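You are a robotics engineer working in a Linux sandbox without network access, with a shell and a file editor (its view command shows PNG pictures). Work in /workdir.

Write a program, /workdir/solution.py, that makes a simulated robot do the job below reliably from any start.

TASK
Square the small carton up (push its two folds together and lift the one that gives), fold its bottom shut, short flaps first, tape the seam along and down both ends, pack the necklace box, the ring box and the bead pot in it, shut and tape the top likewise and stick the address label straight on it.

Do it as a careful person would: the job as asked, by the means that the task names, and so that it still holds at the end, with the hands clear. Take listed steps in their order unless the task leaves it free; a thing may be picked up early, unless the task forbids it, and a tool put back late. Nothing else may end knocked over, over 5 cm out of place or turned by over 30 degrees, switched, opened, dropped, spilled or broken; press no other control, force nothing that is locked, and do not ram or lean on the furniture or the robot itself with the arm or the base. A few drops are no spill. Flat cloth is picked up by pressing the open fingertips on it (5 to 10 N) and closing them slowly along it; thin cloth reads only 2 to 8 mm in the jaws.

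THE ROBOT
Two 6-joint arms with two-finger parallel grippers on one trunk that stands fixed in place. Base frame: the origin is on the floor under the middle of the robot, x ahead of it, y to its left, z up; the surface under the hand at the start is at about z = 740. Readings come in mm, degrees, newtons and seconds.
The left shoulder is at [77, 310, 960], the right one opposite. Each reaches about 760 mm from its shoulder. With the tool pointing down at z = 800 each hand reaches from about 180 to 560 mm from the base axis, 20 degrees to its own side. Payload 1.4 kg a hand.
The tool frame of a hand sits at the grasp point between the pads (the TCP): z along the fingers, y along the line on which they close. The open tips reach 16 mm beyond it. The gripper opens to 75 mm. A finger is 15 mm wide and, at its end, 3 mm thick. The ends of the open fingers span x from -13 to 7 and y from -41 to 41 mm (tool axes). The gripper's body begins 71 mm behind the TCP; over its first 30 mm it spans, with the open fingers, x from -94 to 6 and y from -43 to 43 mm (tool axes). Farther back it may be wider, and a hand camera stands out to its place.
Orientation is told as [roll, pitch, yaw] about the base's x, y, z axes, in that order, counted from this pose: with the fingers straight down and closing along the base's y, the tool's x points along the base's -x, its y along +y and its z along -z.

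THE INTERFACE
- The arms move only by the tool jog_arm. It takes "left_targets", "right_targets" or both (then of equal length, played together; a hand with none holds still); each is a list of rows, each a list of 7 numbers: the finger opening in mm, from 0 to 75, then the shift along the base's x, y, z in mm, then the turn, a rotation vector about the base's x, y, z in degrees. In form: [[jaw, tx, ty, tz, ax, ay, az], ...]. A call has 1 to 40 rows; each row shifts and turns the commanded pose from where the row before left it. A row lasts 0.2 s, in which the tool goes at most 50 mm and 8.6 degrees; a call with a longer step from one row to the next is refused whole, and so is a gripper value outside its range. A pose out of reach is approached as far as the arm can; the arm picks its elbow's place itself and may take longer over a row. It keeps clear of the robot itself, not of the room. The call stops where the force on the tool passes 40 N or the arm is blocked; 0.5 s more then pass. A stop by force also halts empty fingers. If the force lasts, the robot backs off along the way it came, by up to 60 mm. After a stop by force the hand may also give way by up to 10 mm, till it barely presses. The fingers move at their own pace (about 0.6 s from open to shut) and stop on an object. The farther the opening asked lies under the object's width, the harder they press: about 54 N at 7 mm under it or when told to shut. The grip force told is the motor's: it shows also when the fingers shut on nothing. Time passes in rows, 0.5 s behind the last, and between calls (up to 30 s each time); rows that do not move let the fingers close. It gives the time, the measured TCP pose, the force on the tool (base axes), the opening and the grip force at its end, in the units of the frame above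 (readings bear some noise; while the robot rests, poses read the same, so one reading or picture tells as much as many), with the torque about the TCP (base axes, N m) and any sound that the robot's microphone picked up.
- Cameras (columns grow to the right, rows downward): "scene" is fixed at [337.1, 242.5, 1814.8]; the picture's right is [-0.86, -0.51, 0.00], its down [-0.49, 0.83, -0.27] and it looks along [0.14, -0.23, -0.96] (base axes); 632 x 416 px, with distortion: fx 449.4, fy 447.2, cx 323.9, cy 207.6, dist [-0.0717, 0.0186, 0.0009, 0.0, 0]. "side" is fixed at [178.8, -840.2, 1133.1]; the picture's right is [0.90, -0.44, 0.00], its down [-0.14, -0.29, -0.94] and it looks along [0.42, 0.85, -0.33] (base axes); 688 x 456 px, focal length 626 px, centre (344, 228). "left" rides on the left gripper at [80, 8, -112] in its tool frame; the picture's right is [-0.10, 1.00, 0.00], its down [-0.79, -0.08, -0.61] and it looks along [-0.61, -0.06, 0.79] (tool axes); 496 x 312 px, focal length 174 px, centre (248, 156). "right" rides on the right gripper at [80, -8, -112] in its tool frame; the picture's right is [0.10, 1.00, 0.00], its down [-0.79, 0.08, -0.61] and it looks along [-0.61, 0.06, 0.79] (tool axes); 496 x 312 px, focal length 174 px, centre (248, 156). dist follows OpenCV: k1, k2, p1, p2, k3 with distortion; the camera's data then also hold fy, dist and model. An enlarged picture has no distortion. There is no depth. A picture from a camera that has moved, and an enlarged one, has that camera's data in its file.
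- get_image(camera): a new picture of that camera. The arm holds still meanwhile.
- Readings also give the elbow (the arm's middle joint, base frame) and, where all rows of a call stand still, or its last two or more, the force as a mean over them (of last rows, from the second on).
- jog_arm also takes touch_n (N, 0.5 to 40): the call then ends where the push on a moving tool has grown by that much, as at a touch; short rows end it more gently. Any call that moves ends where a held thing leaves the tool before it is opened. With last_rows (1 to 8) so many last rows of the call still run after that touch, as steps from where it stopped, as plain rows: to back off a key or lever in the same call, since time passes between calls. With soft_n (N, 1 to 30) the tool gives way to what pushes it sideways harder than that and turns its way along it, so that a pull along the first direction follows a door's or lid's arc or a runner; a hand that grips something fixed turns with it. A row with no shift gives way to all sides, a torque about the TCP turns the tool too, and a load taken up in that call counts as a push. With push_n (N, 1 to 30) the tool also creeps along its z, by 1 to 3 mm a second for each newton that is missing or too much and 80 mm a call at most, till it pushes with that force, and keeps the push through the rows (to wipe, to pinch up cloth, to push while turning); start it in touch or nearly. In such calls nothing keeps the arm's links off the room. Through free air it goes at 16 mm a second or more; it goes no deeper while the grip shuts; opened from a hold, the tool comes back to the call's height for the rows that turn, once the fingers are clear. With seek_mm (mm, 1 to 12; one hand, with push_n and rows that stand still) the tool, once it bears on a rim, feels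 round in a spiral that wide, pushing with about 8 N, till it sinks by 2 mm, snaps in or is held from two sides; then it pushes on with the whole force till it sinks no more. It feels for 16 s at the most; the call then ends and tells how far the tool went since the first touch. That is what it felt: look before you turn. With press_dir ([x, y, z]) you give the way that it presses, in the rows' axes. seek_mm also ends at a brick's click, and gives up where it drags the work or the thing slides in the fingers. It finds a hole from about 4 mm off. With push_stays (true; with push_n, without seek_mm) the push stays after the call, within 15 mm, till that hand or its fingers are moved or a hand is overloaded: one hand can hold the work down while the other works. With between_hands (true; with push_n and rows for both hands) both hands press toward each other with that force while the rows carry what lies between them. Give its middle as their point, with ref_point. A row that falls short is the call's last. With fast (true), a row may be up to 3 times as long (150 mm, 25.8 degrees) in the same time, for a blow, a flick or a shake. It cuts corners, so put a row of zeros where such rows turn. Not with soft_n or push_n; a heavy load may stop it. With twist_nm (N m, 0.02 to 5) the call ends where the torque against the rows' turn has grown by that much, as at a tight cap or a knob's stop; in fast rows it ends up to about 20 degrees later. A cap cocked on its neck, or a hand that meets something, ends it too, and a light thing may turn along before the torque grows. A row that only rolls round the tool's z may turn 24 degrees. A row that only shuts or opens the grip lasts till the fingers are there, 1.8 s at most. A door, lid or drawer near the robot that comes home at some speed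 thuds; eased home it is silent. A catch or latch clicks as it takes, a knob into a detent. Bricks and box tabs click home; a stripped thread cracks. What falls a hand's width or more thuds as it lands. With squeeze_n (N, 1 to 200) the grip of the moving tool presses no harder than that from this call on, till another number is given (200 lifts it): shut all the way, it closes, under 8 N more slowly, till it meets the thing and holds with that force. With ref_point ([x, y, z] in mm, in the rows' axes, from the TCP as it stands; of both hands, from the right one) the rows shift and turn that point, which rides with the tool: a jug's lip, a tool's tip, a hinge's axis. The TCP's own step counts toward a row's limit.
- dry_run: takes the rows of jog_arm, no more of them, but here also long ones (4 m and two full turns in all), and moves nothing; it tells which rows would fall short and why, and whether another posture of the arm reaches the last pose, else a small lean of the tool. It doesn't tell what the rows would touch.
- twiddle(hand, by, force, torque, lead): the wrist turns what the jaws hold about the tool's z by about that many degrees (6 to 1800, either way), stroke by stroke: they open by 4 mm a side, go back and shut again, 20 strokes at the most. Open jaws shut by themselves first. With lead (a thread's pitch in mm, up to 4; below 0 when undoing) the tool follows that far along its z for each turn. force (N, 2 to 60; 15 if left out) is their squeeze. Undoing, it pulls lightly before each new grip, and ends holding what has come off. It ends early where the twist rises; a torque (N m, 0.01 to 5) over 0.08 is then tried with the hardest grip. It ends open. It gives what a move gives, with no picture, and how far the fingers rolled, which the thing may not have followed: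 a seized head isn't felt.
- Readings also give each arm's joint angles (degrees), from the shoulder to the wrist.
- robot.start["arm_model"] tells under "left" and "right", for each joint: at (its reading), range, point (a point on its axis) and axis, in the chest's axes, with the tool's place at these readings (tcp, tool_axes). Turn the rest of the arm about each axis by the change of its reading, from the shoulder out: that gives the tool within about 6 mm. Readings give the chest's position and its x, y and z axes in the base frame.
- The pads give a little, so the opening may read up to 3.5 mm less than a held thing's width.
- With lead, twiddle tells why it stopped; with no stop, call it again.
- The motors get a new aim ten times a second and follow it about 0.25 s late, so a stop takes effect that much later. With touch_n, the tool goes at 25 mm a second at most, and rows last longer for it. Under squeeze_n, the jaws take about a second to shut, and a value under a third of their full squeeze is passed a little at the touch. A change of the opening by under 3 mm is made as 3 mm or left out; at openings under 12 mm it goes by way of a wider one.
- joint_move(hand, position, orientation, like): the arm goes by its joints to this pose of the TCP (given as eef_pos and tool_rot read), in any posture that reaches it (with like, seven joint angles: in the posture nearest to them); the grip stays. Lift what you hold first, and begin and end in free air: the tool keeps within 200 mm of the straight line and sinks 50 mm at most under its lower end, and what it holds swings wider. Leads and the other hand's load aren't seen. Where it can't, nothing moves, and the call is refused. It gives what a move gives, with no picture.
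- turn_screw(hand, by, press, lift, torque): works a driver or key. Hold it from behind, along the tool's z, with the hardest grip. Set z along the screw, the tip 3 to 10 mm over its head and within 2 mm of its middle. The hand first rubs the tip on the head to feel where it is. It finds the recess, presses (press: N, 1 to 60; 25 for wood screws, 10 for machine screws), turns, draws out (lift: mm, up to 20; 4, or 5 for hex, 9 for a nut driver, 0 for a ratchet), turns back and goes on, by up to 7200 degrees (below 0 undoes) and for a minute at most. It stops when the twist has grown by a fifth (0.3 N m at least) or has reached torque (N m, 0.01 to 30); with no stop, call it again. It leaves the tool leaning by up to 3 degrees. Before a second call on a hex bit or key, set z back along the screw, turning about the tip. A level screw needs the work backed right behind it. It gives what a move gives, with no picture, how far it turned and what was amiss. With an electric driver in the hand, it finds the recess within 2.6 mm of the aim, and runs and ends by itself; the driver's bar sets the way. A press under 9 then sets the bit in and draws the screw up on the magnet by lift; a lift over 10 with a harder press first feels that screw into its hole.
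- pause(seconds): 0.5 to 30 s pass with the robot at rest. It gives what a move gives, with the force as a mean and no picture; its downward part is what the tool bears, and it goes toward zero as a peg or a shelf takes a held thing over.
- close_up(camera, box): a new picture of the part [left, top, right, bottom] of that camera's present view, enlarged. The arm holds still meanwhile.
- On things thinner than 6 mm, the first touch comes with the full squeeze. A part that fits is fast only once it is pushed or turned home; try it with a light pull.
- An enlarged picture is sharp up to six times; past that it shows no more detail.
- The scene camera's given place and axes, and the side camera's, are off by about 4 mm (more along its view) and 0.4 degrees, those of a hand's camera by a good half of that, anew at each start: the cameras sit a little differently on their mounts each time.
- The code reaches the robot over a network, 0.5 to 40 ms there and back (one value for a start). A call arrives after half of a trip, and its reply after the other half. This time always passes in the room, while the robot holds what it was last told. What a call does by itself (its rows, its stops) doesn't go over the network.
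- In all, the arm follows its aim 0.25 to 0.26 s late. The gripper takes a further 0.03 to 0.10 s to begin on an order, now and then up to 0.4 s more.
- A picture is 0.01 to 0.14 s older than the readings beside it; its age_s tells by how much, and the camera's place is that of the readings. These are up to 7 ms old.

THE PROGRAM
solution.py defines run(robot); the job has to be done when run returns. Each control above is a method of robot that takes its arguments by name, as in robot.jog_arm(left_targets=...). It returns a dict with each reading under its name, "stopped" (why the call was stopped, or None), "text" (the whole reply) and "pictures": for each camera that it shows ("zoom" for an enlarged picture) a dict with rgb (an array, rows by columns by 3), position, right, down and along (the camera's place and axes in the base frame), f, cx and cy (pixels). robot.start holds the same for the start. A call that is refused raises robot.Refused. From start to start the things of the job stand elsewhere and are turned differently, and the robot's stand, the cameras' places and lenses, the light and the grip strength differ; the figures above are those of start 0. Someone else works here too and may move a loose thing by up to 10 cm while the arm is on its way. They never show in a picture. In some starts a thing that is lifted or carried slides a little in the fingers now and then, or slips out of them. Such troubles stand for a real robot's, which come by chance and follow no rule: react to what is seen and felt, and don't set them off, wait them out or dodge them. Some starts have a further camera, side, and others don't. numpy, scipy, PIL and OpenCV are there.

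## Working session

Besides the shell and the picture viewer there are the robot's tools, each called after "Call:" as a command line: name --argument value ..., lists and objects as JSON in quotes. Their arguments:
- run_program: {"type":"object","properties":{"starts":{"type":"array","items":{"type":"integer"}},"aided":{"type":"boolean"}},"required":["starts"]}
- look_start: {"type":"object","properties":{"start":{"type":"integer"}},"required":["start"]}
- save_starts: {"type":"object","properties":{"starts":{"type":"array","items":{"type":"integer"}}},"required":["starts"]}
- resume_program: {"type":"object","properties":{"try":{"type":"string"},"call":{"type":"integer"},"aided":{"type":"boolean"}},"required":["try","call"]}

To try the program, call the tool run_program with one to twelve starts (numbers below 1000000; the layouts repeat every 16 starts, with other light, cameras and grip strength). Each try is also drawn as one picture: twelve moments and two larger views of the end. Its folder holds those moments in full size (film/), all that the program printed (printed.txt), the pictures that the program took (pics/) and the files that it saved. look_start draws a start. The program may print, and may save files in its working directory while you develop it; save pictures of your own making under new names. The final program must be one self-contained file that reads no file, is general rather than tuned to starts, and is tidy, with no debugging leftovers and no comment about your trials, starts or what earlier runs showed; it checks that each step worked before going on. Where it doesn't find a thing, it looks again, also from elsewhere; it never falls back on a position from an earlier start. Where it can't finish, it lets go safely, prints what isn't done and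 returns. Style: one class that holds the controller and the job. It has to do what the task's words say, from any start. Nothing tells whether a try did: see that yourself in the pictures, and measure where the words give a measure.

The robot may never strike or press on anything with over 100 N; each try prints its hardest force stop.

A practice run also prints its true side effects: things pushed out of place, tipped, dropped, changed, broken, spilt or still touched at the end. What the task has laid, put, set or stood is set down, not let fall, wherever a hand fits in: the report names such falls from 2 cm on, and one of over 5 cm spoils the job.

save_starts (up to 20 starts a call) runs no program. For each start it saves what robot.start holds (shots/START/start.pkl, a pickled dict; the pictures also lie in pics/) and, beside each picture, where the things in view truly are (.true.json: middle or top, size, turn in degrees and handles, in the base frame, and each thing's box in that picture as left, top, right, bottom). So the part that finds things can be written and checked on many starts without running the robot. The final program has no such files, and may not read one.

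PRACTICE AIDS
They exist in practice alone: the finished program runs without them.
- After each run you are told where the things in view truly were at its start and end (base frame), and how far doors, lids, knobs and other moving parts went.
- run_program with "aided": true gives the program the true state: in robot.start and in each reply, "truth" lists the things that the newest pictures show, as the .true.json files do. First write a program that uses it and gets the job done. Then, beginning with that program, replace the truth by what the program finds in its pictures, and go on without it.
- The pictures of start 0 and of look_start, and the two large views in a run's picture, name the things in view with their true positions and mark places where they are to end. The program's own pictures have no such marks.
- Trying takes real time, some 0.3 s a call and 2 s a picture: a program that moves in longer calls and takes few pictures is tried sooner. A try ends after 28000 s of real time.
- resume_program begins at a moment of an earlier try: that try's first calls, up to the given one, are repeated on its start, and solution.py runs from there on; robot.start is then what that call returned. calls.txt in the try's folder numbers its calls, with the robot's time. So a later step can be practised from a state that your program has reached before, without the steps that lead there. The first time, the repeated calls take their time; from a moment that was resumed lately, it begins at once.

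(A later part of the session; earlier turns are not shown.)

```bash
cd /workdir; cat src/06_things.py src/10_motion.py
```

```text
# -------------------------------------------------------------------- the things
# A thing's pose begins with x, y and yaw; its shape is a list of convex parts.

def placed(parts, x, y, yaw):
    return [part @ turn(Z, yaw).T + vec(x, y, TABLE) for part in parts]


def disc(x, y, radius, heights):
    return np.array([vec(x, y, z) + radius * level(a) for a in range(0, 360, 15) for z in heights])


def rigid(*parts):
    return lambda pose: placed(parts, *pose[:3])


def tipping(axis, *parts):
    """The shape of a thing that may have fallen over about an axis; its pose ends with the angle of that."""
    def shape(pose):
        tipped = [part @ turn(axis, pose[3]).T for part in parts]
        block = around(np.vstack(tipped), 0)
        return placed([part - block.p + Z * block.half for part in tipped], *pose[:3])

    return shape


def size_of(name, pose):
    return np.ptp(np.vstack(KINDS[name].shape((0, 0, 0, *pose[3:]))), axis=0)


def period_of(name, pose):
    return 180 if name in GOODS and pose[3] else KINDS[name].period


def panel(x0, z0, x1, z1, half):
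    return np.vstack([grid((x,), (-half, half), (z - 1.7, z + 1.7)) for x, z in ((x0, z0), (x1, z1))])


def carton(pose):
    """The opened carton: the middle of its walls (x, y, yaw of the seam), its tilt about the seam, how far its walls
    are off square, and how far its flaps are folded in: the upper ones (left, right, near, far), all lower ones."""
    x, y, yaw, tilt, skewed, *upper, lower = pose
    parts = []
    for out, (half, reach, hinge), angle in zip((-X, X, -Y, Y), ((72, 101.7, 47),) * 2 + ((102, 71.7, 50.5),) * 2, upper):
        along = np.cross(Z, out) * half
        for knots in ([(0, -hinge), (0, hinge)], *([(0, end * hinge), (70 * sin(a), end * (hinge + 70 * cos(a)))]
                                                   for end, a in ((1, angle), (-1, lower)))):
            parts.append(np.array([out * (reach - inward) + Z * z for inward, z in knots])[:, None]
                         + grid((-1, 1), (-1.7, 1.7), (-1.2, 1.2)) @ np.array([along, out, Z]))
    form = turn(X, -tilt) @ np.array([[1, -sin(skewed), 0], [0, cos(skewed), 0], [0, 0, 1]])
    parts = np.reshape(parts, (12, 16, 3)) @ form.T
    return placed(parts - Z * parts[..., 2].min(), x, y, yaw)


def carton_edges(view, pose):
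    """The pixels at which a view shows the edges of the standing carton's walls and flaps."""
    sheets = []
    for (wall, upper, lower), angle in zip(np.reshape(carton(pose), (4, 3, 2, 2, 4, 3)).mean(axis=4), pose[5:9]):
        foot = wall[0] if pose[9] else lower[1]
        sheets += [((wall[1, 0], *foot, wall[1, 1]), False), ((upper[0, 0], *upper[1], upper[0, 1]), bool(angle > 25))]
    canvas = np.zeros(view.light.shape, np.uint8)
    for points, closed in sorted(sheets, key=lambda sheet: np.mean(sheet[0], axis=0)[2]):
        outline = np.round((project(view, np.array(points)) - 0.5) * 16).astype(np.int32)
        cv2.fillConvexPoly(canvas, outline, 0, cv2.LINE_8, 4)
        cv2.polylines(canvas, [outline], closed, 1, 3, cv2.LINE_8, 4)
    return canvas > 0


def ramp(values, low, high):
    return np.clip((values - low) / (high - low), 0, 1)


def table_colour(view):
    return (np.hypot(view.red, view.yellow) < 0.075) & (np.abs(view.light) < 0.45)


def card_colour(view):
    return ramp(view.yellow, 0.11, 0.18) * ramp(view.red, 0.1, 0.16) * ramp(view.red, 1.0, 0.8)


def label_colour(view):
    white = ramp(view.light, 0.1, 0.22).astype(np.float32)
    return cv2.morphologyEx(white, cv2.MORPH_CLOSE, cv2.getStructuringElement(cv2.MORPH_ELLIPSE, (7, 7)))


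def pot_colour(view):
    """The pot's lid is pale, and the beads in it are pink."""
    return np.maximum.reduce([ramp(view.red - view.yellow, 0.035, 0.065) * ramp(view.light, -0.8, -0.6),
                              ramp(view.light, 0.25, 0.35), ramp(view.red, 0.1, 0.16) * ramp(view.red - view.yellow, -0.02, 0.03)])


# For each thing: its shape, how much a pixel looks like it, and after how many degrees it looks the same again.
# The flat carton's pose is the middle of the wall that lies on the table, heading for the fold that has to come up.
Kind = namedtuple("Kind", "shape colour period")
KINDS = {
    "tape gun": Kind(rigid(disc(38.5, 5.3, 37.7, (56,)), grid((-151, -22), (-33, -11), (17, 41))),
                     lambda view: ramp(view.red - np.maximum(view.yellow, 0), 0.2, 0.3), 360),
    "flat carton": Kind(rigid(panel(-97.5, 1.7, 99, 1.7, 121), panel(99, 1.7, 237, 6.5, 116.5), panel(-97, 5.5, 41, 10.5, 116.5),
                              panel(41, 11, 237.5, 11, 121), panel(-100, 3, 240, 9, 50)), card_colour, 180),
    "carton": Kind(carton, card_colour, 180),
    "feeder": Kind(rigid(grid((-60, 60), (-60, 60), (0, 73))),
                   lambda view: np.maximum(ramp(view.light, -0.45, -0.65), 0.8 * label_colour(view)), 90),
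    "label": Kind(rigid(grid((-45, 45), (-30, 30), (75,))), label_colour, 180),
    "necklace box": Kind(tipping(X, grid((-70, 70), (-22, 22), (0, 26))),
                         lambda view: ramp(view.yellow - view.red, 0.1, 0.18) * ramp(view.yellow, 0.14, 0.22), 180),
    "ring box": Kind(tipping(Y, grid((-25, 25), (-25, 25), (0, 36))),
                     lambda view: np.maximum(ramp(view.yellow, -0.06, -0.14) * ramp(view.light, -0.2, -0.4),
                                             ramp(view.light, -0.7, -0.9)), 90),
    "bead pot": Kind(tipping(Y, disc(0, 0, 24, (50, 55)), disc(0, 0, 22, (0, 36))), pot_colour, 15),
}
GUN_REST = disc(39, 5, 53, (5, 56)), grid((70, 156), (-66, 0), (0, 58))     # the gun's roll and head: its shape is what is red
TAPING_GRIP = 17, 1     # the hand's slant and its camera's side on the gun's handle
LABEL_ROOM = grid((-48, 48), (-33, 33), (45, 80))   # what the hands have to keep out of at the label on its feeder
LABEL_HEIGHT = TABLE + 75
FIXED = ("feeder", "label", "tape gun")
# How each of the goods goes into the carton: its place along and across the seam, the side of the hand's camera,
# the hand's tilt and lean, and how deep and how far off its middle it is gripped.
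Stow = namedtuple("Stow", "along across side tilt lean depth offset")
GOODS = {"necklace box": Stow(-17, 30, -1, 3, 10, 12, 0), "ring box": Stow(39, -26, 1, 10, -5, 13, 14),
         "bead pot": Stow(-21, -26, -1, 10, -5, 14, 0)}
# The table, the part of it where the instructions stand, and the robot's stand.
ROOM = [Block(vec(1000, 0, 0), np.eye(3), vec(780, 2000, TABLE)), Block(vec(1020, -200, TABLE), np.eye(3), vec(300, 450, 280)),
        Block(vec(0, 0, 460), np.eye(3), vec(110, 400, 480))]
# The upper flaps in the order of folding: where the carton's pose holds their angle, and from which angle on they count as folded.
FLAPS = {"right": (6, 46), "left": (5, 46), "far": (8, 26), "near": (7, 26)}
# Where the carton stands (x, y, the yaw of its seam) to have its bottom and its top folded, to be taped, and to be rolled over.
FOLDING = vec(465, -175, -54), vec(484, -192, -56)
TAPING = vec(442, -104, -37)
ROLLING = vec(432, -192, -54), vec(425, -212, -54), vec(430, -235, -54)
WORK = np.vstack([disc(*place[:2], share * radius, (TABLE + 8,))                  # the part of the table that all this takes
                  for place, radius in ((TAPING, 175), (FOLDING[1], 130), (ROLLING[1], 150)) for share in (0.3, 0.55, 0.8, 1)])


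class Packer:
    def __init__(self, robot):
        self.robot = robot
        self.read = dict(robot.start)
        self.scene = robot.start["pictures"]["scene"]
        self.skew = {hand: np.zeros(12) for hand in SIDE}
        self.held = {hand: np.zeros((0, 3)) for hand in SIDE}       # points of what a hand carries, in its frame
        self.poses, self.things = {}, {}                            # what stands on the table, and blocks around it
        self.taken = {}                                             # for a hand: what it carries, from where, and the way there
        self.gun_home = self.grip = self.pinch = None               # where the tape gun lay; how it and the label are held
        self.rolling = None                                         # the place for rolling the carton over
        self.former = None                                          # the carton's pose before the last step
        self.surveyed, self.seams, self.packed, self.labelled = False, 0, {}, False        # how far the job has got
        self.creased = set()                                        # the flaps that have been bent, each with its end's number
        self.top = None                                             # the table top's outline
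        self.tints = {}                                             # the table top's colour in each camera
        self.asked, self.way = {}, {}
        for hand in SIDE:
            self.take_over(hand, min(75.0, self.read[hand + "_width"]))

    # ---------------------------------------------------------------- moving

    def call(self, name, **arguments):
        reply = getattr(self.robot, name)(**arguments)
        self.read.update(reply)
        return reply

    def reading(self, hand):
        turned = Rotation.from_euler("xyz", self.read[hand + "_tool_rot"], degrees=True).as_matrix()
        return np.array(self.read[hand + "_eef_pos"], float), turned @ DOWN

    def place(self, hand, q):
        """Where the tool truly is when the motors read these angles."""
        p, R = chain(hand, q + self.skew[hand][:6])[2:]
        return p + self.skew[hand][6:9], R

    def joints(self, hand, way):
        """The motors' angles that truly bring the tool to a way."""
        return joints_for(hand, way.p - self.skew[hand][6:9], way.R) - self.skew[hand][:6]

    def pose(self, hand):
        return self.place(hand, joints_for(hand, *self.reading(hand)))

    def tip(self, hand, at=TIP):
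        p, R = self.pose(hand)
        return p + R @ at

    def width(self, hand):
        return self.read[hand + "_width"]

    def strayed(self, hand):
        """Whether something keeps the hand from its way."""
        return norm(self.pose(hand)[0] - self.way[hand].p) > 35

    def take_over(self, hand, jaw):
        """Go on from where the hand is, as the robot does after a stop."""
        self.asked[hand] = self.reading(hand)
        self.way[hand] = Way(*self.pose(hand), jaw, NONE, NONE)

    def command(self, hand, way):
        """The pose to ask of the soft arm so that it comes to lie, and to push, as the way says."""
        q = self.joints(hand, way)
        points, hinges, p, _ = chain(hand, q)
        give = np.degrees((np.cross(hinges, p - points) @ way.force / 1000 + hinges @ way.torque) / STIFF)
        q = q + give * LAG / max(norm(chain(hand, q + give)[2] - p), LAG)
        wanted = chain(hand, q)[2]
        low, high = np.maximum(RANGE[:, 0] + 1.5, vec(-180, -180, BEND + 6, -180, -180, -180)), RANGE[:, 1] - 1.5
        for _ in range(3):                  # at a joint's end the others make up for the place
            if (q >= low).all() and (q <= high).all():
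                break
            q = np.clip(q, low, high)
            points, hinges, p, _ = chain(hand, q)
            slopes = np.radians(np.cross(hinges, p - points)).T * ((q > low) & (q < high))
            q = q + np.linalg.solve(slopes.T @ slopes + np.diag([1.0, 1, 1, 4, 4, 4]), slopes.T @ (wanted - p))
        return chain(hand, np.clip(q, low, high))[2:]

    def move(self, left=None, right=None, speed=200.0, spin=40.0, rest=0, **options):
        """Take the hands through their ways together, on straight lines."""
        plans = {hand: [ways] if isinstance(ways, Way) else list(ways)
                 for hand, ways in (("left", left), ("right", right)) if ways is not None}
        stations = {hand: [(self.way[hand], self.asked[hand])] for hand in plans}
        for k in range(max(map(len, plans.values()))):
            legs = {hand: (stations[hand][-1][0], plans[hand][min(k, len(plans[hand]) - 1)]) for hand in plans}
            seconds = max(max(norm(b.p - a.p) / speed, norm(turn_vector(b.R @ a.R.T)) / spin,
                              norm(self.command(hand, b)[0] - self.command(hand, a)[0]) / speed)
                          for hand, (a, b) in legs.items())
            count = max(1, int(np.ceil(seconds / 0.2 - 1e-6)))
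            for step in range(1, count + 1):
                self.add_station(stations, {hand: between(*legs[hand], step / count) for hand in plans})
        for line in stations.values():
            line += line[-1:] * rest
        for first in range(0, len(next(iter(stations.values()))) - 1, 40):
            self.play({hand: line[first:first + 41] for hand, line in stations.items()}, options)

    def go(self, hand, ways, **options):
        self.move(**{hand: ways}, **options)

    def add_station(self, stations, ways):
        """Append one step for each hand, cut into as many rows as the robot's limits ask for."""
        goals = {hand: self.command(hand, way) for hand, way in ways.items()}
        starts = {hand: stations[hand][-1][1] for hand in ways}
        steps = {hand: (goals[hand][0] - starts[hand][0], turn_vector(goals[hand][1] @ starts[hand][1].T)) for hand in ways}
        count = int(max(max(norm(shift) / 49, norm(twist) / 8.5) for shift, twist in steps.values())) + 1
        for hand, (shift, twist) in steps.items():
            p, R = starts[hand]
            stations[hand] += [(ways[hand], (p + shift * k / count, turn(twist, k / count) @ R)) for k in range(1, count + 1)]

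    def play(self, stations, options):
        rows = {hand + "_targets": [[float(way.jaw), *map(float, p - p0), *map(float, turn_vector(R @ R0.T))]
                                    for (_, (p0, R0)), (way, (p, R)) in zip(line, line[1:])]
                for hand, line in stations.items()}
        reply = self.call("jog_arm", **rows, **options)
        short = re.search(r"out of reach[^\n]*?row (\d+)", reply["text"])
        for hand, line in stations.items():
            self.way[hand], self.asked[hand] = line[min(int(short.group(1)), len(line) - 1) if short else -1]
            if reply["stopped"]:
                self.take_over(hand, self.way[hand].jaw)
        if reply["stopped"] or short:
            raise Trouble(f"an arm was stopped ({reply['stopped'] or 'out of reach'})")

    def shifted(self, hand, by=NONE, **changes):
        """The hand's present way, shifted and without its push."""
        return self.way[hand]._replace(**{"p": self.way[hand].p + by, "force": NONE, "torque": NONE, **changes})

    def settle(self, hand, way, at=TIP, within=1.5):
        """Go to a way through free air, and make up for what the joints' friction leaves over."""
        aim = way
        for _ in range(3):
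            self.go(hand, aim, speed=100, rest=1)
            miss = way.p + way.R @ at - self.tip(hand, at)
            if norm(miss) < within or norm(miss) > 15:
                break
            aim = aim._replace(p=aim.p + miss)
        return aim.p - way.p

    # ---------------------------------------------------------------- finding a path

    def hand_points(self, hand, p, R, jaw):
        return np.vstack([p + np.vstack([*hand_parts(jaw), self.held[hand]]) @ R.T, wrist_motor(hand, p, R)])

    def room(self, hand, q, jaw):
        """How far a posture keeps from each obstacle, less the distance that is wanted there."""
        other, way = OTHER[hand], self.way[OTHER[hand]]
        p, R = self.place(hand, q)
        points, theirs = np.vstack([self.hand_points(hand, p, R, jaw), p + TIPS @ R.T]), self.hand_points(other, *way[:3])
        arm, their_arm = spine(hand, q), spine(other, self.joints(other, way))
        return vec(*[min(outside(points, block) - 22, outside(arm[14:], block) - 55)
                     for block in sum(self.things.values(), ROOM)],
                   norm(arm[:, None] - their_arm).min() - 165, norm(points[:, None] - theirs).min() - 40,
                   norm(points[:, None] - their_arm).min() - 70, norm(theirs[:, None] - arm).min() - 70,
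                   norm(points[:, None] - arm[:14]).min() - 70, 3 * leeway(hand, q) - 9)

    def fits(self, hand, way):
        return self.room(hand, self.joints(hand, way), way.jaw).min() > 0

    def others(self, *names):
        return [other for other in self.things if other not in names]

    def gap(self, points, names):
        """How far some points keep from the named things."""
        return min([outside(points, block) for name in names for block in self.things.get(name, ())] + [100])

    def ease(self, hand, ways, names=()):
        """The least leeway of the arm, or the least gap between the hand and the named things, in some ways."""
        return min(min(leeway(hand, self.joints(hand, way)), self.gap(self.hand_points(hand, *way[:3]), names)) for way in ways)

    def reaching(self, hand, points, R):
        """Tool axes that are tilted outwards just enough to reach all of some points with the fingertips."""
        across = np.cross(unit((points[0] - vec(60, 300 * SIDE[hand], 0)) * vec(1, 1, 0)), Z)
        tilted = [turn(across, tilt) @ R for tilt in range(0, 46, 3)]
        return max(tilted, key=lambda R: min(self.ease(hand, [touch(point, R) for point in points]), 7))

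    def travel(self, hand, goal, upright=False, speed=240):
        """Go to a way around all obstacles, turning the joints evenly; upright keeps the hand's load level."""
        start = self.way[hand]
        ends = [self.joints(hand, way) for way in (start, goal)]
        if leeway(hand, ends[1]) < 0:
            raise Trouble(f"the {hand} arm can't reach its goal")
        jaw = max(start.jaw, goal.jaw) if not len(self.held[hand]) else self.width(hand)
        least = [np.minimum(self.room(hand, q, jaw), 0) - 3 for q in ends]

        def postures(knots, step):
            return [q for a, b in zip(knots, knots[1:]) for q in np.linspace(a, b, int(np.abs(b - a).max() / step) + 2)[1:]]

        def clear(q, slack):
            R = self.place(hand, q)[1]
            if upright and (R @ start.R.T)[2, 2] < cos(35):
                return False
            wanted = np.minimum(*[np.minimum(low + 0.8 * np.abs(q - end).max(), 0) for low, end in zip(least, ends)])
            wanted[:-1] = np.minimum(wanted[:-1], -slack)
            return (self.room(hand, q, jaw) >= wanted).all()

        def raised(way, height, aside=NONE):
            inward = unit((vec(60, 300 * SIDE[hand], 0) - way.p) * vec(1, 1, 0))
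            return self.joints(hand, way._replace(p=way.p + aside + Z * height + inward * 0.4 * max(height - 80, 0)))

        random = np.random.default_rng(0)
        routes = [[]] + [[raised(start, a), raised(goal, b)] for a, b in product((0, 50, 110, 160, 210), repeat=2)]
        routes += [[raised(start, a, 60 * level(bearing)), raised(goal, b, 60 * level(bearing) * (b > 100))]
                   for a, b, bearing in product((80, 160, 220), (0, 50, 160), range(0, 360, 60))]
        routes += [[(ends[0] + ends[1]) / 2 + random.normal(size=6) * vec(15, 25, 25, 30, 25, 10) * (1 + k / 400)] for k in range(600)]
        routes += [[end + random.normal(size=6) * vec(15, 20, 20, 25, 20, 10) for end in ends] for _ in range(900)]
        routes = [[ends[0], *route, ends[1]] for route in routes]
        routes.sort(key=lambda knots: norm(np.diff(knots, axis=0) * vec(2, 2, 2, 1, 1, 0.5)).sum())
        for slack, knots in product((0, 9), routes):
            if all(clear(q, slack) for part in (knots[1:-1], postures(knots, 15), postures(knots, 3)) for q in part):
                path = [self.place(hand, q) for q in postures(knots, 8)]
                ways = [between(start, goal, (k + 1) / len(path))._replace(p=p, R=R) for k, (p, R) in enumerate(path)]
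                self.go(hand, ways[:-1] + [goal], speed=speed, spin=42)
                if self.strayed(hand):
                    raise Trouble(f"the {hand} hand is caught on something")
                return
        raise Trouble(f"no free path for the {hand} arm")

    def approach(self, left, right):
        """Bring both hands to their ways, one after the other."""
        goals = {"left": left, "right": right}
        first = max(SIDE, key=lambda hand: self.room(hand, self.joints(hand, goals[hand]), goals[hand].jaw)[-6:-2].min())
        if self.room(first, self.joints(first, goals[first]), goals[first].jaw)[-6:-2].min() < -20:
            self.park(OTHER[first])
        for hand in (first, OTHER[first]):
            self.travel(hand, goals[hand])
        self.confirm()

    def park(self, *hands):
        """Take hands out of the work's and the scene camera's way."""
        for hand in hands:
            side = SIDE[hand]
            way = touch(vec(230, 540 * side, 990), turn(Z, 50 * side) @ turn(Y, -20) @ DOWN, 0 if len(self.held[hand]) else 75)
            if norm(way.p - self.way[hand].p) > 10:
                self.travel(hand, way)
```

```bash
cd /workdir; cat src/20_look.py src/30_goods.py
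```

```text
    # ---------------------------------------------------------------- looking

    def view(self, camera, picture):
        """Make a view of a picture: the camera's true place, colours against the table top's, the robot masked."""
        colour = np.log(cv2.GaussianBlur(picture["rgb"].astype(np.float32), (0, 0), 0.7) + 6)
        view = View(np.array(picture["position"]), np.column_stack([picture[key] for key in ("right", "down", "along")]),
                    picture["f"], vec(picture["cx"], picture["cy"]),
                    colour[..., 0] - colour[..., 1], colour[..., 1] - colour[..., 2], colour[..., 1], None)
        if camera in SIDE:
            view = self.mounted(camera, view, self.reading(camera), self.skew[camera])
        parts = []
        for hand in SIDE:
            p, R = self.pose(hand)
            own = hand_parts(self.width(hand))[:3 if hand == camera else 5]
            parts += [p + grown(part, 5 if hand == camera else 10) @ R.T for part in own]
            if hand != camera:
                parts += [point + grid(*[(-50, 50)] * 3) for point in spine(hand, joints_for(hand, p, R))]
                parts += [grown(wrist_motor(hand, p, R), 12)]
        free = silhouette(view, [part for part in parts if ((part - view.p) @ view.R)[:, 2].min() > 5]) == 0
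        top = silhouette(view, [grid((x, x + 50), (y, y + 50), (TABLE,)) for x in range(350, 700, 50) for y in range(-650, 400, 50)
                                if (vec(x, y, TABLE) - view.p) @ view.R[:, 2] > 80]) > 0
        top &= free & (np.abs(view.red) < 0.2) & (np.abs(view.yellow - 0.05) < 0.25) & (view.light > np.log(70))
        if top.mean() > 0.08 or camera not in self.tints:
            self.tints[camera] = [np.median(channel[top if top.any() else free]) for channel in view[4:7]]
        return View(*view[:4], *(channel - tint for channel, tint in zip(view[4:7], self.tints[camera])), free)

    @staticmethod
    def mounted(hand, view, reading, skew):
        """A hand camera's view, moved from its reported place to its true one."""
        p, R = chain(hand, joints_for(hand, *reading) + skew[:6])[2:]
        change = R @ reading[1].T
        return view._replace(p=p + skew[6:9] + R @ skew[9:] + change @ (view.p - reading[0]), R=change @ view.R)

    def look(self, camera):
        return self.view(camera, self.call("get_image", camera=camera)["pictures"][camera])

    def overview(self, point=None, size=None):
        """An undistorted picture by the scene camera: of all that it sees, or of a stretch around a point."""
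        whole = self.scene["rgb"].shape[1::-1]
        box = vec(0, 0, *whole)
        if point is not None:
            local = (point - self.scene["position"]) @ np.column_stack([self.scene[key] for key in ("right", "down", "along")])
            middle = local[:2] / local[2] * self.scene["f"] + (self.scene["cx"], self.scene["cy"])
            half = np.minimum(vec(whole[0] / whole[1], 1) * self.scene["f"] * size / 2 / local[2], box[2:] / 2)
            middle = np.clip(middle, half, whole - half)
            box = np.concatenate([middle - half, middle + half])
        return self.view("scene", self.call("close_up", camera="scene", box=[int(v) for v in box])["pictures"]["zoom"])

    def viewpoints(self, hand, point, distances, heights=(50, 62, 74, 86)):
        """Ways from which the hand's camera sees a point above the fingers, with their joint angles."""
        found = []
        for distance, height, bearing, roll in product(distances, heights, range(0, 360, 20), range(0, 360, 30)):
            towards = level(bearing) * cos(height) - Z * sin(height)
            R = axes(towards, level(roll) + Z * 0.01) @ turn(Y, 10)
            way = touch(point - towards * distance, R, 75, at=LENS)
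            q = self.joints(hand, way)
            if (q > RANGE[:, 0] + 10).all() and (q < RANGE[:, 1] - 10).all() and q[2] > BEND + 25:
                found.append((way, q))
        return found

    def look_at(self, hand, point, distance, wish=lambda way: 0.0, **options):
        """Take a picture of a point with a hand, from the nearest good place."""
        here = self.joints(hand, self.way[hand])
        choices = self.viewpoints(hand, point, (distance, distance * 1.2), **options)
        for way, _ in sorted(choices, key=lambda choice: wish(choice[0]) + 0.3 * norm(choice[1] - here)):
            if self.fits(hand, way):
                self.travel(hand, way)
                return self.look(hand)
        raise Trouble(f"the {hand} hand finds no place to look from")

    def know(self, name, pose):
        """Keep a thing's pose and a block around it; None takes it off the table."""
        self.poses.pop(name, None)
        self.things.pop(name, None)
        if pose is not None:
            parts = placed([LABEL_ROOM], *pose) if name == "label" else KINDS[name].shape(pose)
            parts = parts[1:] + placed(GUN_REST, *pose) if name == "tape gun" else [np.vstack(parts)]
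            self.poses[name], self.things[name] = vec(*pose), [around(part, pose[2]) for part in parts]

    def sight(self, view, name, but=()):
        """A view with the mask of a thing's colour, and where neither the robot nor another thing interferes."""
        others = [grown(part, 4)
                  for other, pose in self.poses.items() if other not in (name, *but) for part in KINDS[other].shape(pose)]
        if "tape gun" in self.poses and name != "tape gun":
            others += [grown(part, 4) for part in placed(GUN_REST, *self.poses["tape gun"])]
        if name == "carton" and self.packed:
            others += placed([grid((-88, 88), (-58, 58), (0, 62))], *self.poses["carton"][:3])
        known = view.free & (silhouette(view, [part for part in others if ((part - view.p) @ view.R[:, 2]).min() > 5]) == 0)
        if name in ("bead pot", "ring box", "feeder", "carton"):
            known &= silhouette(view, self.patches(view, limit=1000 if name == "feeder" else 720)) > 0
        return view, KINDS[name].colour(view), known

    def patches(self, view, near=None, within=None, limit=1000):
        """Squares that cover the table top, or its part near a point, in front of a camera."""
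        middles = grid(np.arange(200, limit, 20), np.arange(-900, 800, 20), (TABLE,))
        middles = middles[(middles - view.p) @ view.R[:, 2] > 40]
        if near is not None:
            middles = middles[norm(middles[:, :2] - near[:2]) < within]
        return [middle + grid((-10, 10), (-10, 10), (0,)) for middle in middles if self.inland(middle) > 10]

    def inland(self, point):
        """How far a point lies inside the table top's outline."""
        return cv2.pointPolygonTest(self.top, (float(point[0]), float(point[1])), True)

    def find_table(self, view):
        sheet = np.stack(np.meshgrid(np.arange(0, 1300, 4.0), np.arange(-1100, 1000, 4.0), TABLE), axis=-1)[:, :, 0]
        plain = table_colour(view) & view.free
        plain = cv2.morphologyEx((sample(view, plain, sheet) > 0.5).astype(np.uint8), cv2.MORPH_OPEN, np.ones((5, 5)))
        _, regions, stats, _ = cv2.connectedComponentsWithStats(plain)
        if len(stats) < 2:
            raise Trouble("the table isn't seen")
        self.top = cv2.convexHull(sheet[regions == 1 + stats[1:, cv2.CC_STAT_AREA].argmax()][:, :2].astype(np.float32))

    def locate(self, name, views, guess, within=0, spread=(12, 12, 6), turns=None, but=()):
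        """A thing's pose in some views, looked for within a distance of a guess; and how badly it matches."""
        kind = KINDS[name]
        sights = [self.sight(view, name, but) for view in views]
        if within:
            turns = period_of(name, guess) / 2 if turns is None else turns
            region = self.patches(views[0], vec(*guess), within)
            guess = search(sights[0], kind.shape, guess, guess[2] + np.arange(-turns, turns + 1, 7.5), region)
        pose, _, misfit = fit(sights, kind.shape, guess, spread)
        return pose, misfit

    def spot(self, name, view, guess, within):
        """Locate a thing in a view; one of the goods may stand or lie."""
        guesses = [(*guess[:3], tilt) for tilt in (0, 90)] if name in GOODS else [guess]
        found = []
        for each, reach in product(guesses, (0, within)):
            pose, misfit = self.locate(name, [view], each, reach, but=("flat carton",) * (name in GOODS))
            found.append((pose, misfit + 0.04 * (name in GOODS and each[3] > 0)))
            if misfit < 0.12:
                break
        return min(found, key=lambda each: each[1])

    def hunt(self, name, guess=(450, -100, 0), gone=False):
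        """Find a thing anywhere on the table: with the scene camera, or else with the hands' cameras.

        If it has been seen to be gone from the guess, the scene camera isn't believed to see it there."""
        self.know(name, None)
        pose, misfit = self.spot(name, self.overview(), guess, 1500)
        misfit += gone and norm(pose[:2] - guess[:2]) < 20
        places = sorted(product((400, 580), range(-560, 400, 180)), key=lambda place: norm(place - vec(*guess[:2])))
        while misfit > 0.4 and places:
            place = vec(*places.pop(0), TABLE)
            hand = "left" if place[1] > -100 else "right"
            self.park(OTHER[hand])
            pose, misfit = self.spot(name, self.look_at(hand, place, 300), [*place[:2], guess[2]], 200)
        if misfit > 0.4:
            raise Trouble(f"the {name} isn't found")
        self.know(name, pose)
        return pose

    def is_there(self, hand, name, within):
        """Measure a thing under a hand with its camera; tells whether it is about where it was thought to be."""
        before = self.poses[name]
        pose, misfit = self.spot(name, self.look(hand), before, 130); log('seen', name, pose, misfit)
        if misfit > (0.5 if norm((pose - before)[:2]) < 12 else 0.35):
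            self.go(hand, self.shifted(hand, Z * 50))
            self.park(hand)
            self.hunt(name, before, gone=True)
            return False
        period = period_of(name, pose)
        pose[2] = nearest(pose[2], before[2], period) if period > 45 else before[2]
        self.know(name, pose)
        return norm(pose - before) < within

    def confirm(self, view=None):
        """Make sure that the carton still stands where it was measured, as far as the arms let it be seen."""
        name = "carton" if "carton" in self.poses else "flat carton"
        middle = self.things[name][0].p
        view, card, known = self.sight(view or self.overview(middle, 620), name)
        cover = silhouette(view, KINDS[name].shape(self.poses[name])) > 0
        pixel = norm(middle - view.p) / view.f
        close = cv2.blur(cover.astype(np.float32), (int(120 / pixel),) * 2) > 0.01
        loads = [grown(self.way[hand].p + load @ self.way[hand].R.T, 10) for hand, load in self.held.items() if len(load)]
        wrong = known & close & (silhouette(view, loads) == 0) & np.where(cover, table_colour(view), card > 0.5)
        wrong = cv2.morphologyEx(wrong.astype(np.uint8), cv2.MORPH_OPEN, np.ones((int(12 / pixel),) * 2)); log('confirm', round(wrong.sum() * pixel ** 2))
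        if wrong.sum() * pixel ** 2 > 900:
            raise Trouble("the carton has been moved")

    def survey(self):
        """Find the table and all things on it, and learn where the hands truly are."""
        self.things["unknown"] = [Block(vec(520, 0, TABLE), np.eye(3), vec(280, 900, 75))]
        self.park(*sorted(SIDE, key=lambda hand: -SIDE[hand] * self.way[hand].p[1]))
        view = self.overview()
        self.find_table(view)
        missing = []
        for name in ("tape gun", "flat carton", "feeder", *GOODS):
            pose, misfit = self.locate(name, [view], (500, -100, 0, *[0] * (name in GOODS)), 1500)
            if misfit < 0.4:
                self.know(name, pose)
            else:
                missing.append(name)
        if "flat carton" in missing:
            missing.remove("flat carton")
            self.hunt("flat carton")
        self.measure_flat()
        if not missing:
            del self.things["unknown"]
        for hand in SIDE:
            self.calibrate(hand)
        for name in missing:
            self.hunt(name)
        self.find_label()
        self.things.pop("unknown", None)
        sweep = grid(np.linspace(-106, 106, 9), np.linspace(-75, 150, 8), (50,))
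        self.rolling = max(ROLLING, key=lambda place: min(self.gap(placed([sweep], *place)[0], FIXED), 45))
        self.surveyed = True

    def measure_flat(self):
        """Measure the flat carton; the slots between its upper flaps tell which end is which."""
        x, y, yaw = self.poses["flat carton"]
        view = self.overview(vec(x, y, TABLE) + 70 * level(yaw), 520)
        pose, misfit = self.locate("flat carton", [view], (x, y, yaw), 130, turns=30)
        if misfit > 0.15:
            pose = self.hunt("flat carton", (x, y, yaw))
            view = self.overview(vec(*pose[:2], TABLE) + 70 * level(pose[2]), 520)
        ends = [pose, vec(*pose[:2] + 140 * level(pose[2])[:2], pose[2] + 180)]
        slots = grid(np.arange(33, 48), (-105, -90, -75, 75, 90, 105), (12,))
        dark = [sample(view, view.light, placed([slots], *end)[0].reshape(-1, 6, 3)).min(axis=0).mean() for end in ends]
        pose = self.locate("flat carton", [view], ends[int(np.argmin(dark))])[0]
        self.know("flat carton", (*pose[:2], nearest(pose[2], -80)))

    def calibrate(self, hand):
        """Learn how the arm differs from its readings, from pictures of the flat carton in many postures."""
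        for _ in range(3):
            pose = self.poses["flat carton"]
            choices = self.viewpoints(hand, vec(*pose[:2], TABLE) + 70 * level(pose[2]), (290, 350, 410), (38, 50, 62, 74, 86))
            choices = [choice for choice in choices if self.fits(hand, choice[0])]
            chosen, shots = [], []
            for _ in range(min(7, len(choices))):
                chosen.append(max(choices, key=lambda choice: min(
                    [norm((choice[1] - q) * vec(0.5, 1, 1, 1, 1.5, 0.6)) for _, q in chosen] or [-abs(choice[1][5])])))
            for way, _ in sorted(chosen, key=lambda choice: choice[1][5]):
                self.travel(hand, way)
                shots.append((self.look(hand), self.reading(hand)))
            self.park(hand)
            self.measure_flat()
            skew, agreeing = self.skew_from(hand, shots)
            if agreeing >= 4 and norm(self.poses["flat carton"] - pose) < 3:
                self.skew[hand] = skew
                self.way[hand] = Way(*self.place(hand, joints_for(hand, *self.asked[hand])), 75, NONE, NONE)
                return
        raise Trouble(f"the {hand} arm can't be calibrated")

    def skew_from(self, hand, shots):
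        """The skew that explains pictures of the flat carton, and how many of them agree with it."""
        parts = KINDS["flat carton"].shape(self.poses["flat carton"])

        def misses(skew):
            out = [skew / SKEW_SPREAD]
            for (view, reading), seen, weight in matches:
                true = self.mounted(hand, view, reading, skew)
                out.append(0.3 * weight @ np.concatenate([true.p - seen.p, turn_vector(true.R @ seen.R.T)]))
            return np.concatenate(out)

        skew = np.zeros(12)
        for blurs, spread, limit in (((10, 7, 4, 2), 1.0, 0.1), ((7, 4, 2), 0.6, 0.06), ((4, 2, 1, 1), 0.6, 0.03)):
            matches = []
            for shot in shots:
                view = self.mounted(hand, *shot, skew)
                change, information, misfit = fit([self.sight(view, "flat carton")], lambda _: parts, np.zeros(6),
                                                  vec(12, 12, 12, 3, 3, 3) * spread, blurs, nudged)
                if misfit < limit:
                    matches.append((shot, nudged(view, change), np.linalg.cholesky(information).T))
            skew = least_squares(misses, skew, loss="cauchy", f_scale=1.5).x
        return skew, int((norm(misses(skew)[12:].reshape(-1, 6)) < 4).sum())

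    # ---------------------------------------------------------------- handling the goods

    def grips(self, hand, name, pose, depth, tilts=range(-40, 41, 8), offsets=(0,)):
        """The ways to grip one of the goods, the best first, each with how much room it leaves."""
        _, width, height = size_of(name, pose)
        depth = 28 if pose[3] else min(depth, height - 7)
        others = self.others(name, "flat carton" * bool(pose[3]))
        found = []
        for yaw, tilt, offset in product(pose[2] + np.arange(0, 360, period_of(name, pose)), tilts, offsets):
            point = vec(*pose[:2], TABLE + height - depth) - level(yaw) * offset * (not pose[3])
            way = touch(point, grasp_axes(level(yaw), tilt), width + 20)
            ways = [way._replace(p=way.p + Z * up) for up in (0, 30, 70)]
            free = min(self.ease(hand, ways, others), min(self.hand_points(hand, *way[:3])[:, 2]) - TABLE + 2)
            found.append((min(free, 6) + 0.2 * min(self.ease(hand, ways), 20) - 0.03 * abs(tilt) - 0.08 * abs(offset), free, way))
        return [grip[1:] for grip in sorted(found, key=lambda grip: -grip[0])]

    def pick(self, hand, name, plan):
        """Grip one of the goods where it is seen and lift it a little; plan(pose) gives the grip and what is to follow."""
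        for _ in range(6):
            way = plan(self.poses[name])[0]
            self.travel(hand, way._replace(p=way.p + Z * 70, jaw=75))
            if not self.is_there(hand, name, 15):
                continue
            pose = self.poses[name]
            way, sequel = plan(pose)
            if norm(way.p + Z * 70 - self.way[hand].p) > 15 or norm(turn_vector(way.R @ self.way[hand].R.T)) > 20:
                continue
            self.go(hand, way._replace(p=way.p + Z * 55))
            miss = self.settle(hand, way._replace(p=way.p + Z * 35))
            if not self.is_there(hand, name, 12):
                continue
            self.go(hand, way._replace(p=way.p + miss), speed=80, rest=1)
            self.go(hand, self.shifted(hand, jaw=0), rest=5, squeeze_n=15)
            if np.abs(self.width(hand) + 1 - size_of(name, pose)).min() < 4:
                self.take(hand, name, pose)
                self.go(hand, self.shifted(hand, Z * 12), speed=60)
                return sequel
            self.let_go(hand, 75)
            self.go(hand, self.shifted(hand, Z * 70))
        raise Trouble(f"the {name} can't be gripped")

    def take(self, hand, name, pose):
        """Note that a hand holds a thing that it has gripped on the table."""
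        p, R = self.pose(hand)
        self.know(name, pose)
        self.held[hand] = (np.vstack([corners(block) for block in self.things[name]]) - p) @ R
        self.taken[hand] = name, pose, self.way[hand]
        self.know(name, None)

    def shift(self, name, spots):
        """Carry one of the goods to the first spot, of those that spots(pose) gives, that suits."""
        others = self.others(name)

        def plan(hand, pose):
            grips, goals = self.grips(hand, name, pose, 22, offsets=(0, 30, -30)[:3 if name == "necklace box" else 1]), spots(pose)
            for need, (free, grip) in product((5, 1), grips[:6]):
                for goal in goals if free >= need else ():
                    T = turn(Z, goal[2] - pose[2])
                    way = Way(vec(*goal[:2], 0) + T @ (grip.p - vec(*pose[:2], 0)), T @ grip.R, grip.jaw - 4, NONE, NONE)
                    if self.ease(hand, [way, way._replace(p=way.p + Z * 70)], others) > need:
                        return grip, (goal, way._replace(jaw=0))
            raise Trouble(f"there is no way to move the {name}")

        hand = max(SIDE, key=lambda hand: min(self.grips(hand, name, self.poses[name], 19)[0][0], 6 if hand == "left" else 5))
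        self.park(OTHER[hand])
        self.set_down(hand, name, *self.pick(hand, name, lambda pose: plan(hand, pose)))

    def set_down(self, hand, name, pose, way):
        self.travel(hand, way._replace(p=way.p + Z * 14), upright=True)
        self.go(hand, way._replace(p=way.p + self.settle(hand, way._replace(p=way.p + Z * 8)), force=-Z), speed=30, rest=1)
        self.let_go(hand, min(self.width(hand) + 17, 75))
        self.know(name, pose)
        self.go(hand, self.shifted(hand, Z * 70))

    def let_go(self, hand, jaw):
        self.go(hand, self.shifted(hand, jaw=jaw), rest=3, squeeze_n=200)
        self.held[hand] = np.zeros((0, 3))
        self.taken.pop(hand, None)

    def vacant(self, name, pose, margin):
        """Whether a thing would stand well on the table and apart from all other things."""
        block = around(np.vstack(KINDS[name].shape(pose)), pose[2])
        points = block.p + grid(np.linspace(-1, 1, 7), (-1, 0, 1), (-1,)) * block.half @ block.R.T + Z * 4
        return min(map(self.inland, points)) > 12 and self.gap(points, self.others(name)) > margin

    def shared_spots(self, name, pose):
        """Free spots that both hands reach."""
        goals = [vec(*goal, pose[3]) for goal in grid(range(300, 481, 20), range(-20, 121, 20), pose[2] + np.arange(-90, 91, 30))]
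        goals.sort(key=lambda goal: norm((goal[:3] - (380, 35, pose[2])) * vec(1, 1, 0.2)))
        return [goal for goal in goals if self.vacant(name, goal, 25)]

    @staticmethod
    def in_zone(zone, name, pose):
        return outside(zone, around(np.vstack(KINDS[name].shape(pose)), pose[2])) < 25

    def in_the_way(self, zone):
        """Those of the goods that stand close to some points on the table."""
        return [name for name in GOODS if name in self.poses and self.in_zone(zone, name, self.poses[name])]

    def clear_away(self, zone):
        """Put the goods aside that are in the way; what the left hand doesn't reach, the right one brings nearer to it."""
        wide = grown(zone, 6)
        for _ in range(7):
            if not self.in_the_way(zone):
                return
            name = max(self.in_the_way(zone), key=lambda name: self.grips("left", name, self.poses[name], 19)[0][0])

            def spots(pose):
                goals = [vec(*goal, pose[3]) for goal in grid(range(300, 560, 20), range(100, 460, 20), pose[2] + vec(0, -45, 45))]
                goals.sort(key=lambda goal: norm((goal - pose)[:3] * vec(1, 1, 0.3)) + 0.5 * norm(goal[:2] - (330, 120)))
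                goals = [goal for goal in goals if self.vacant(name, goal, 32) and not self.in_zone(wide, name, goal)]
                return goals + self.shared_spots(name, pose)

            self.shift(name, spots)
        raise Trouble("the goods can't be put aside")
```

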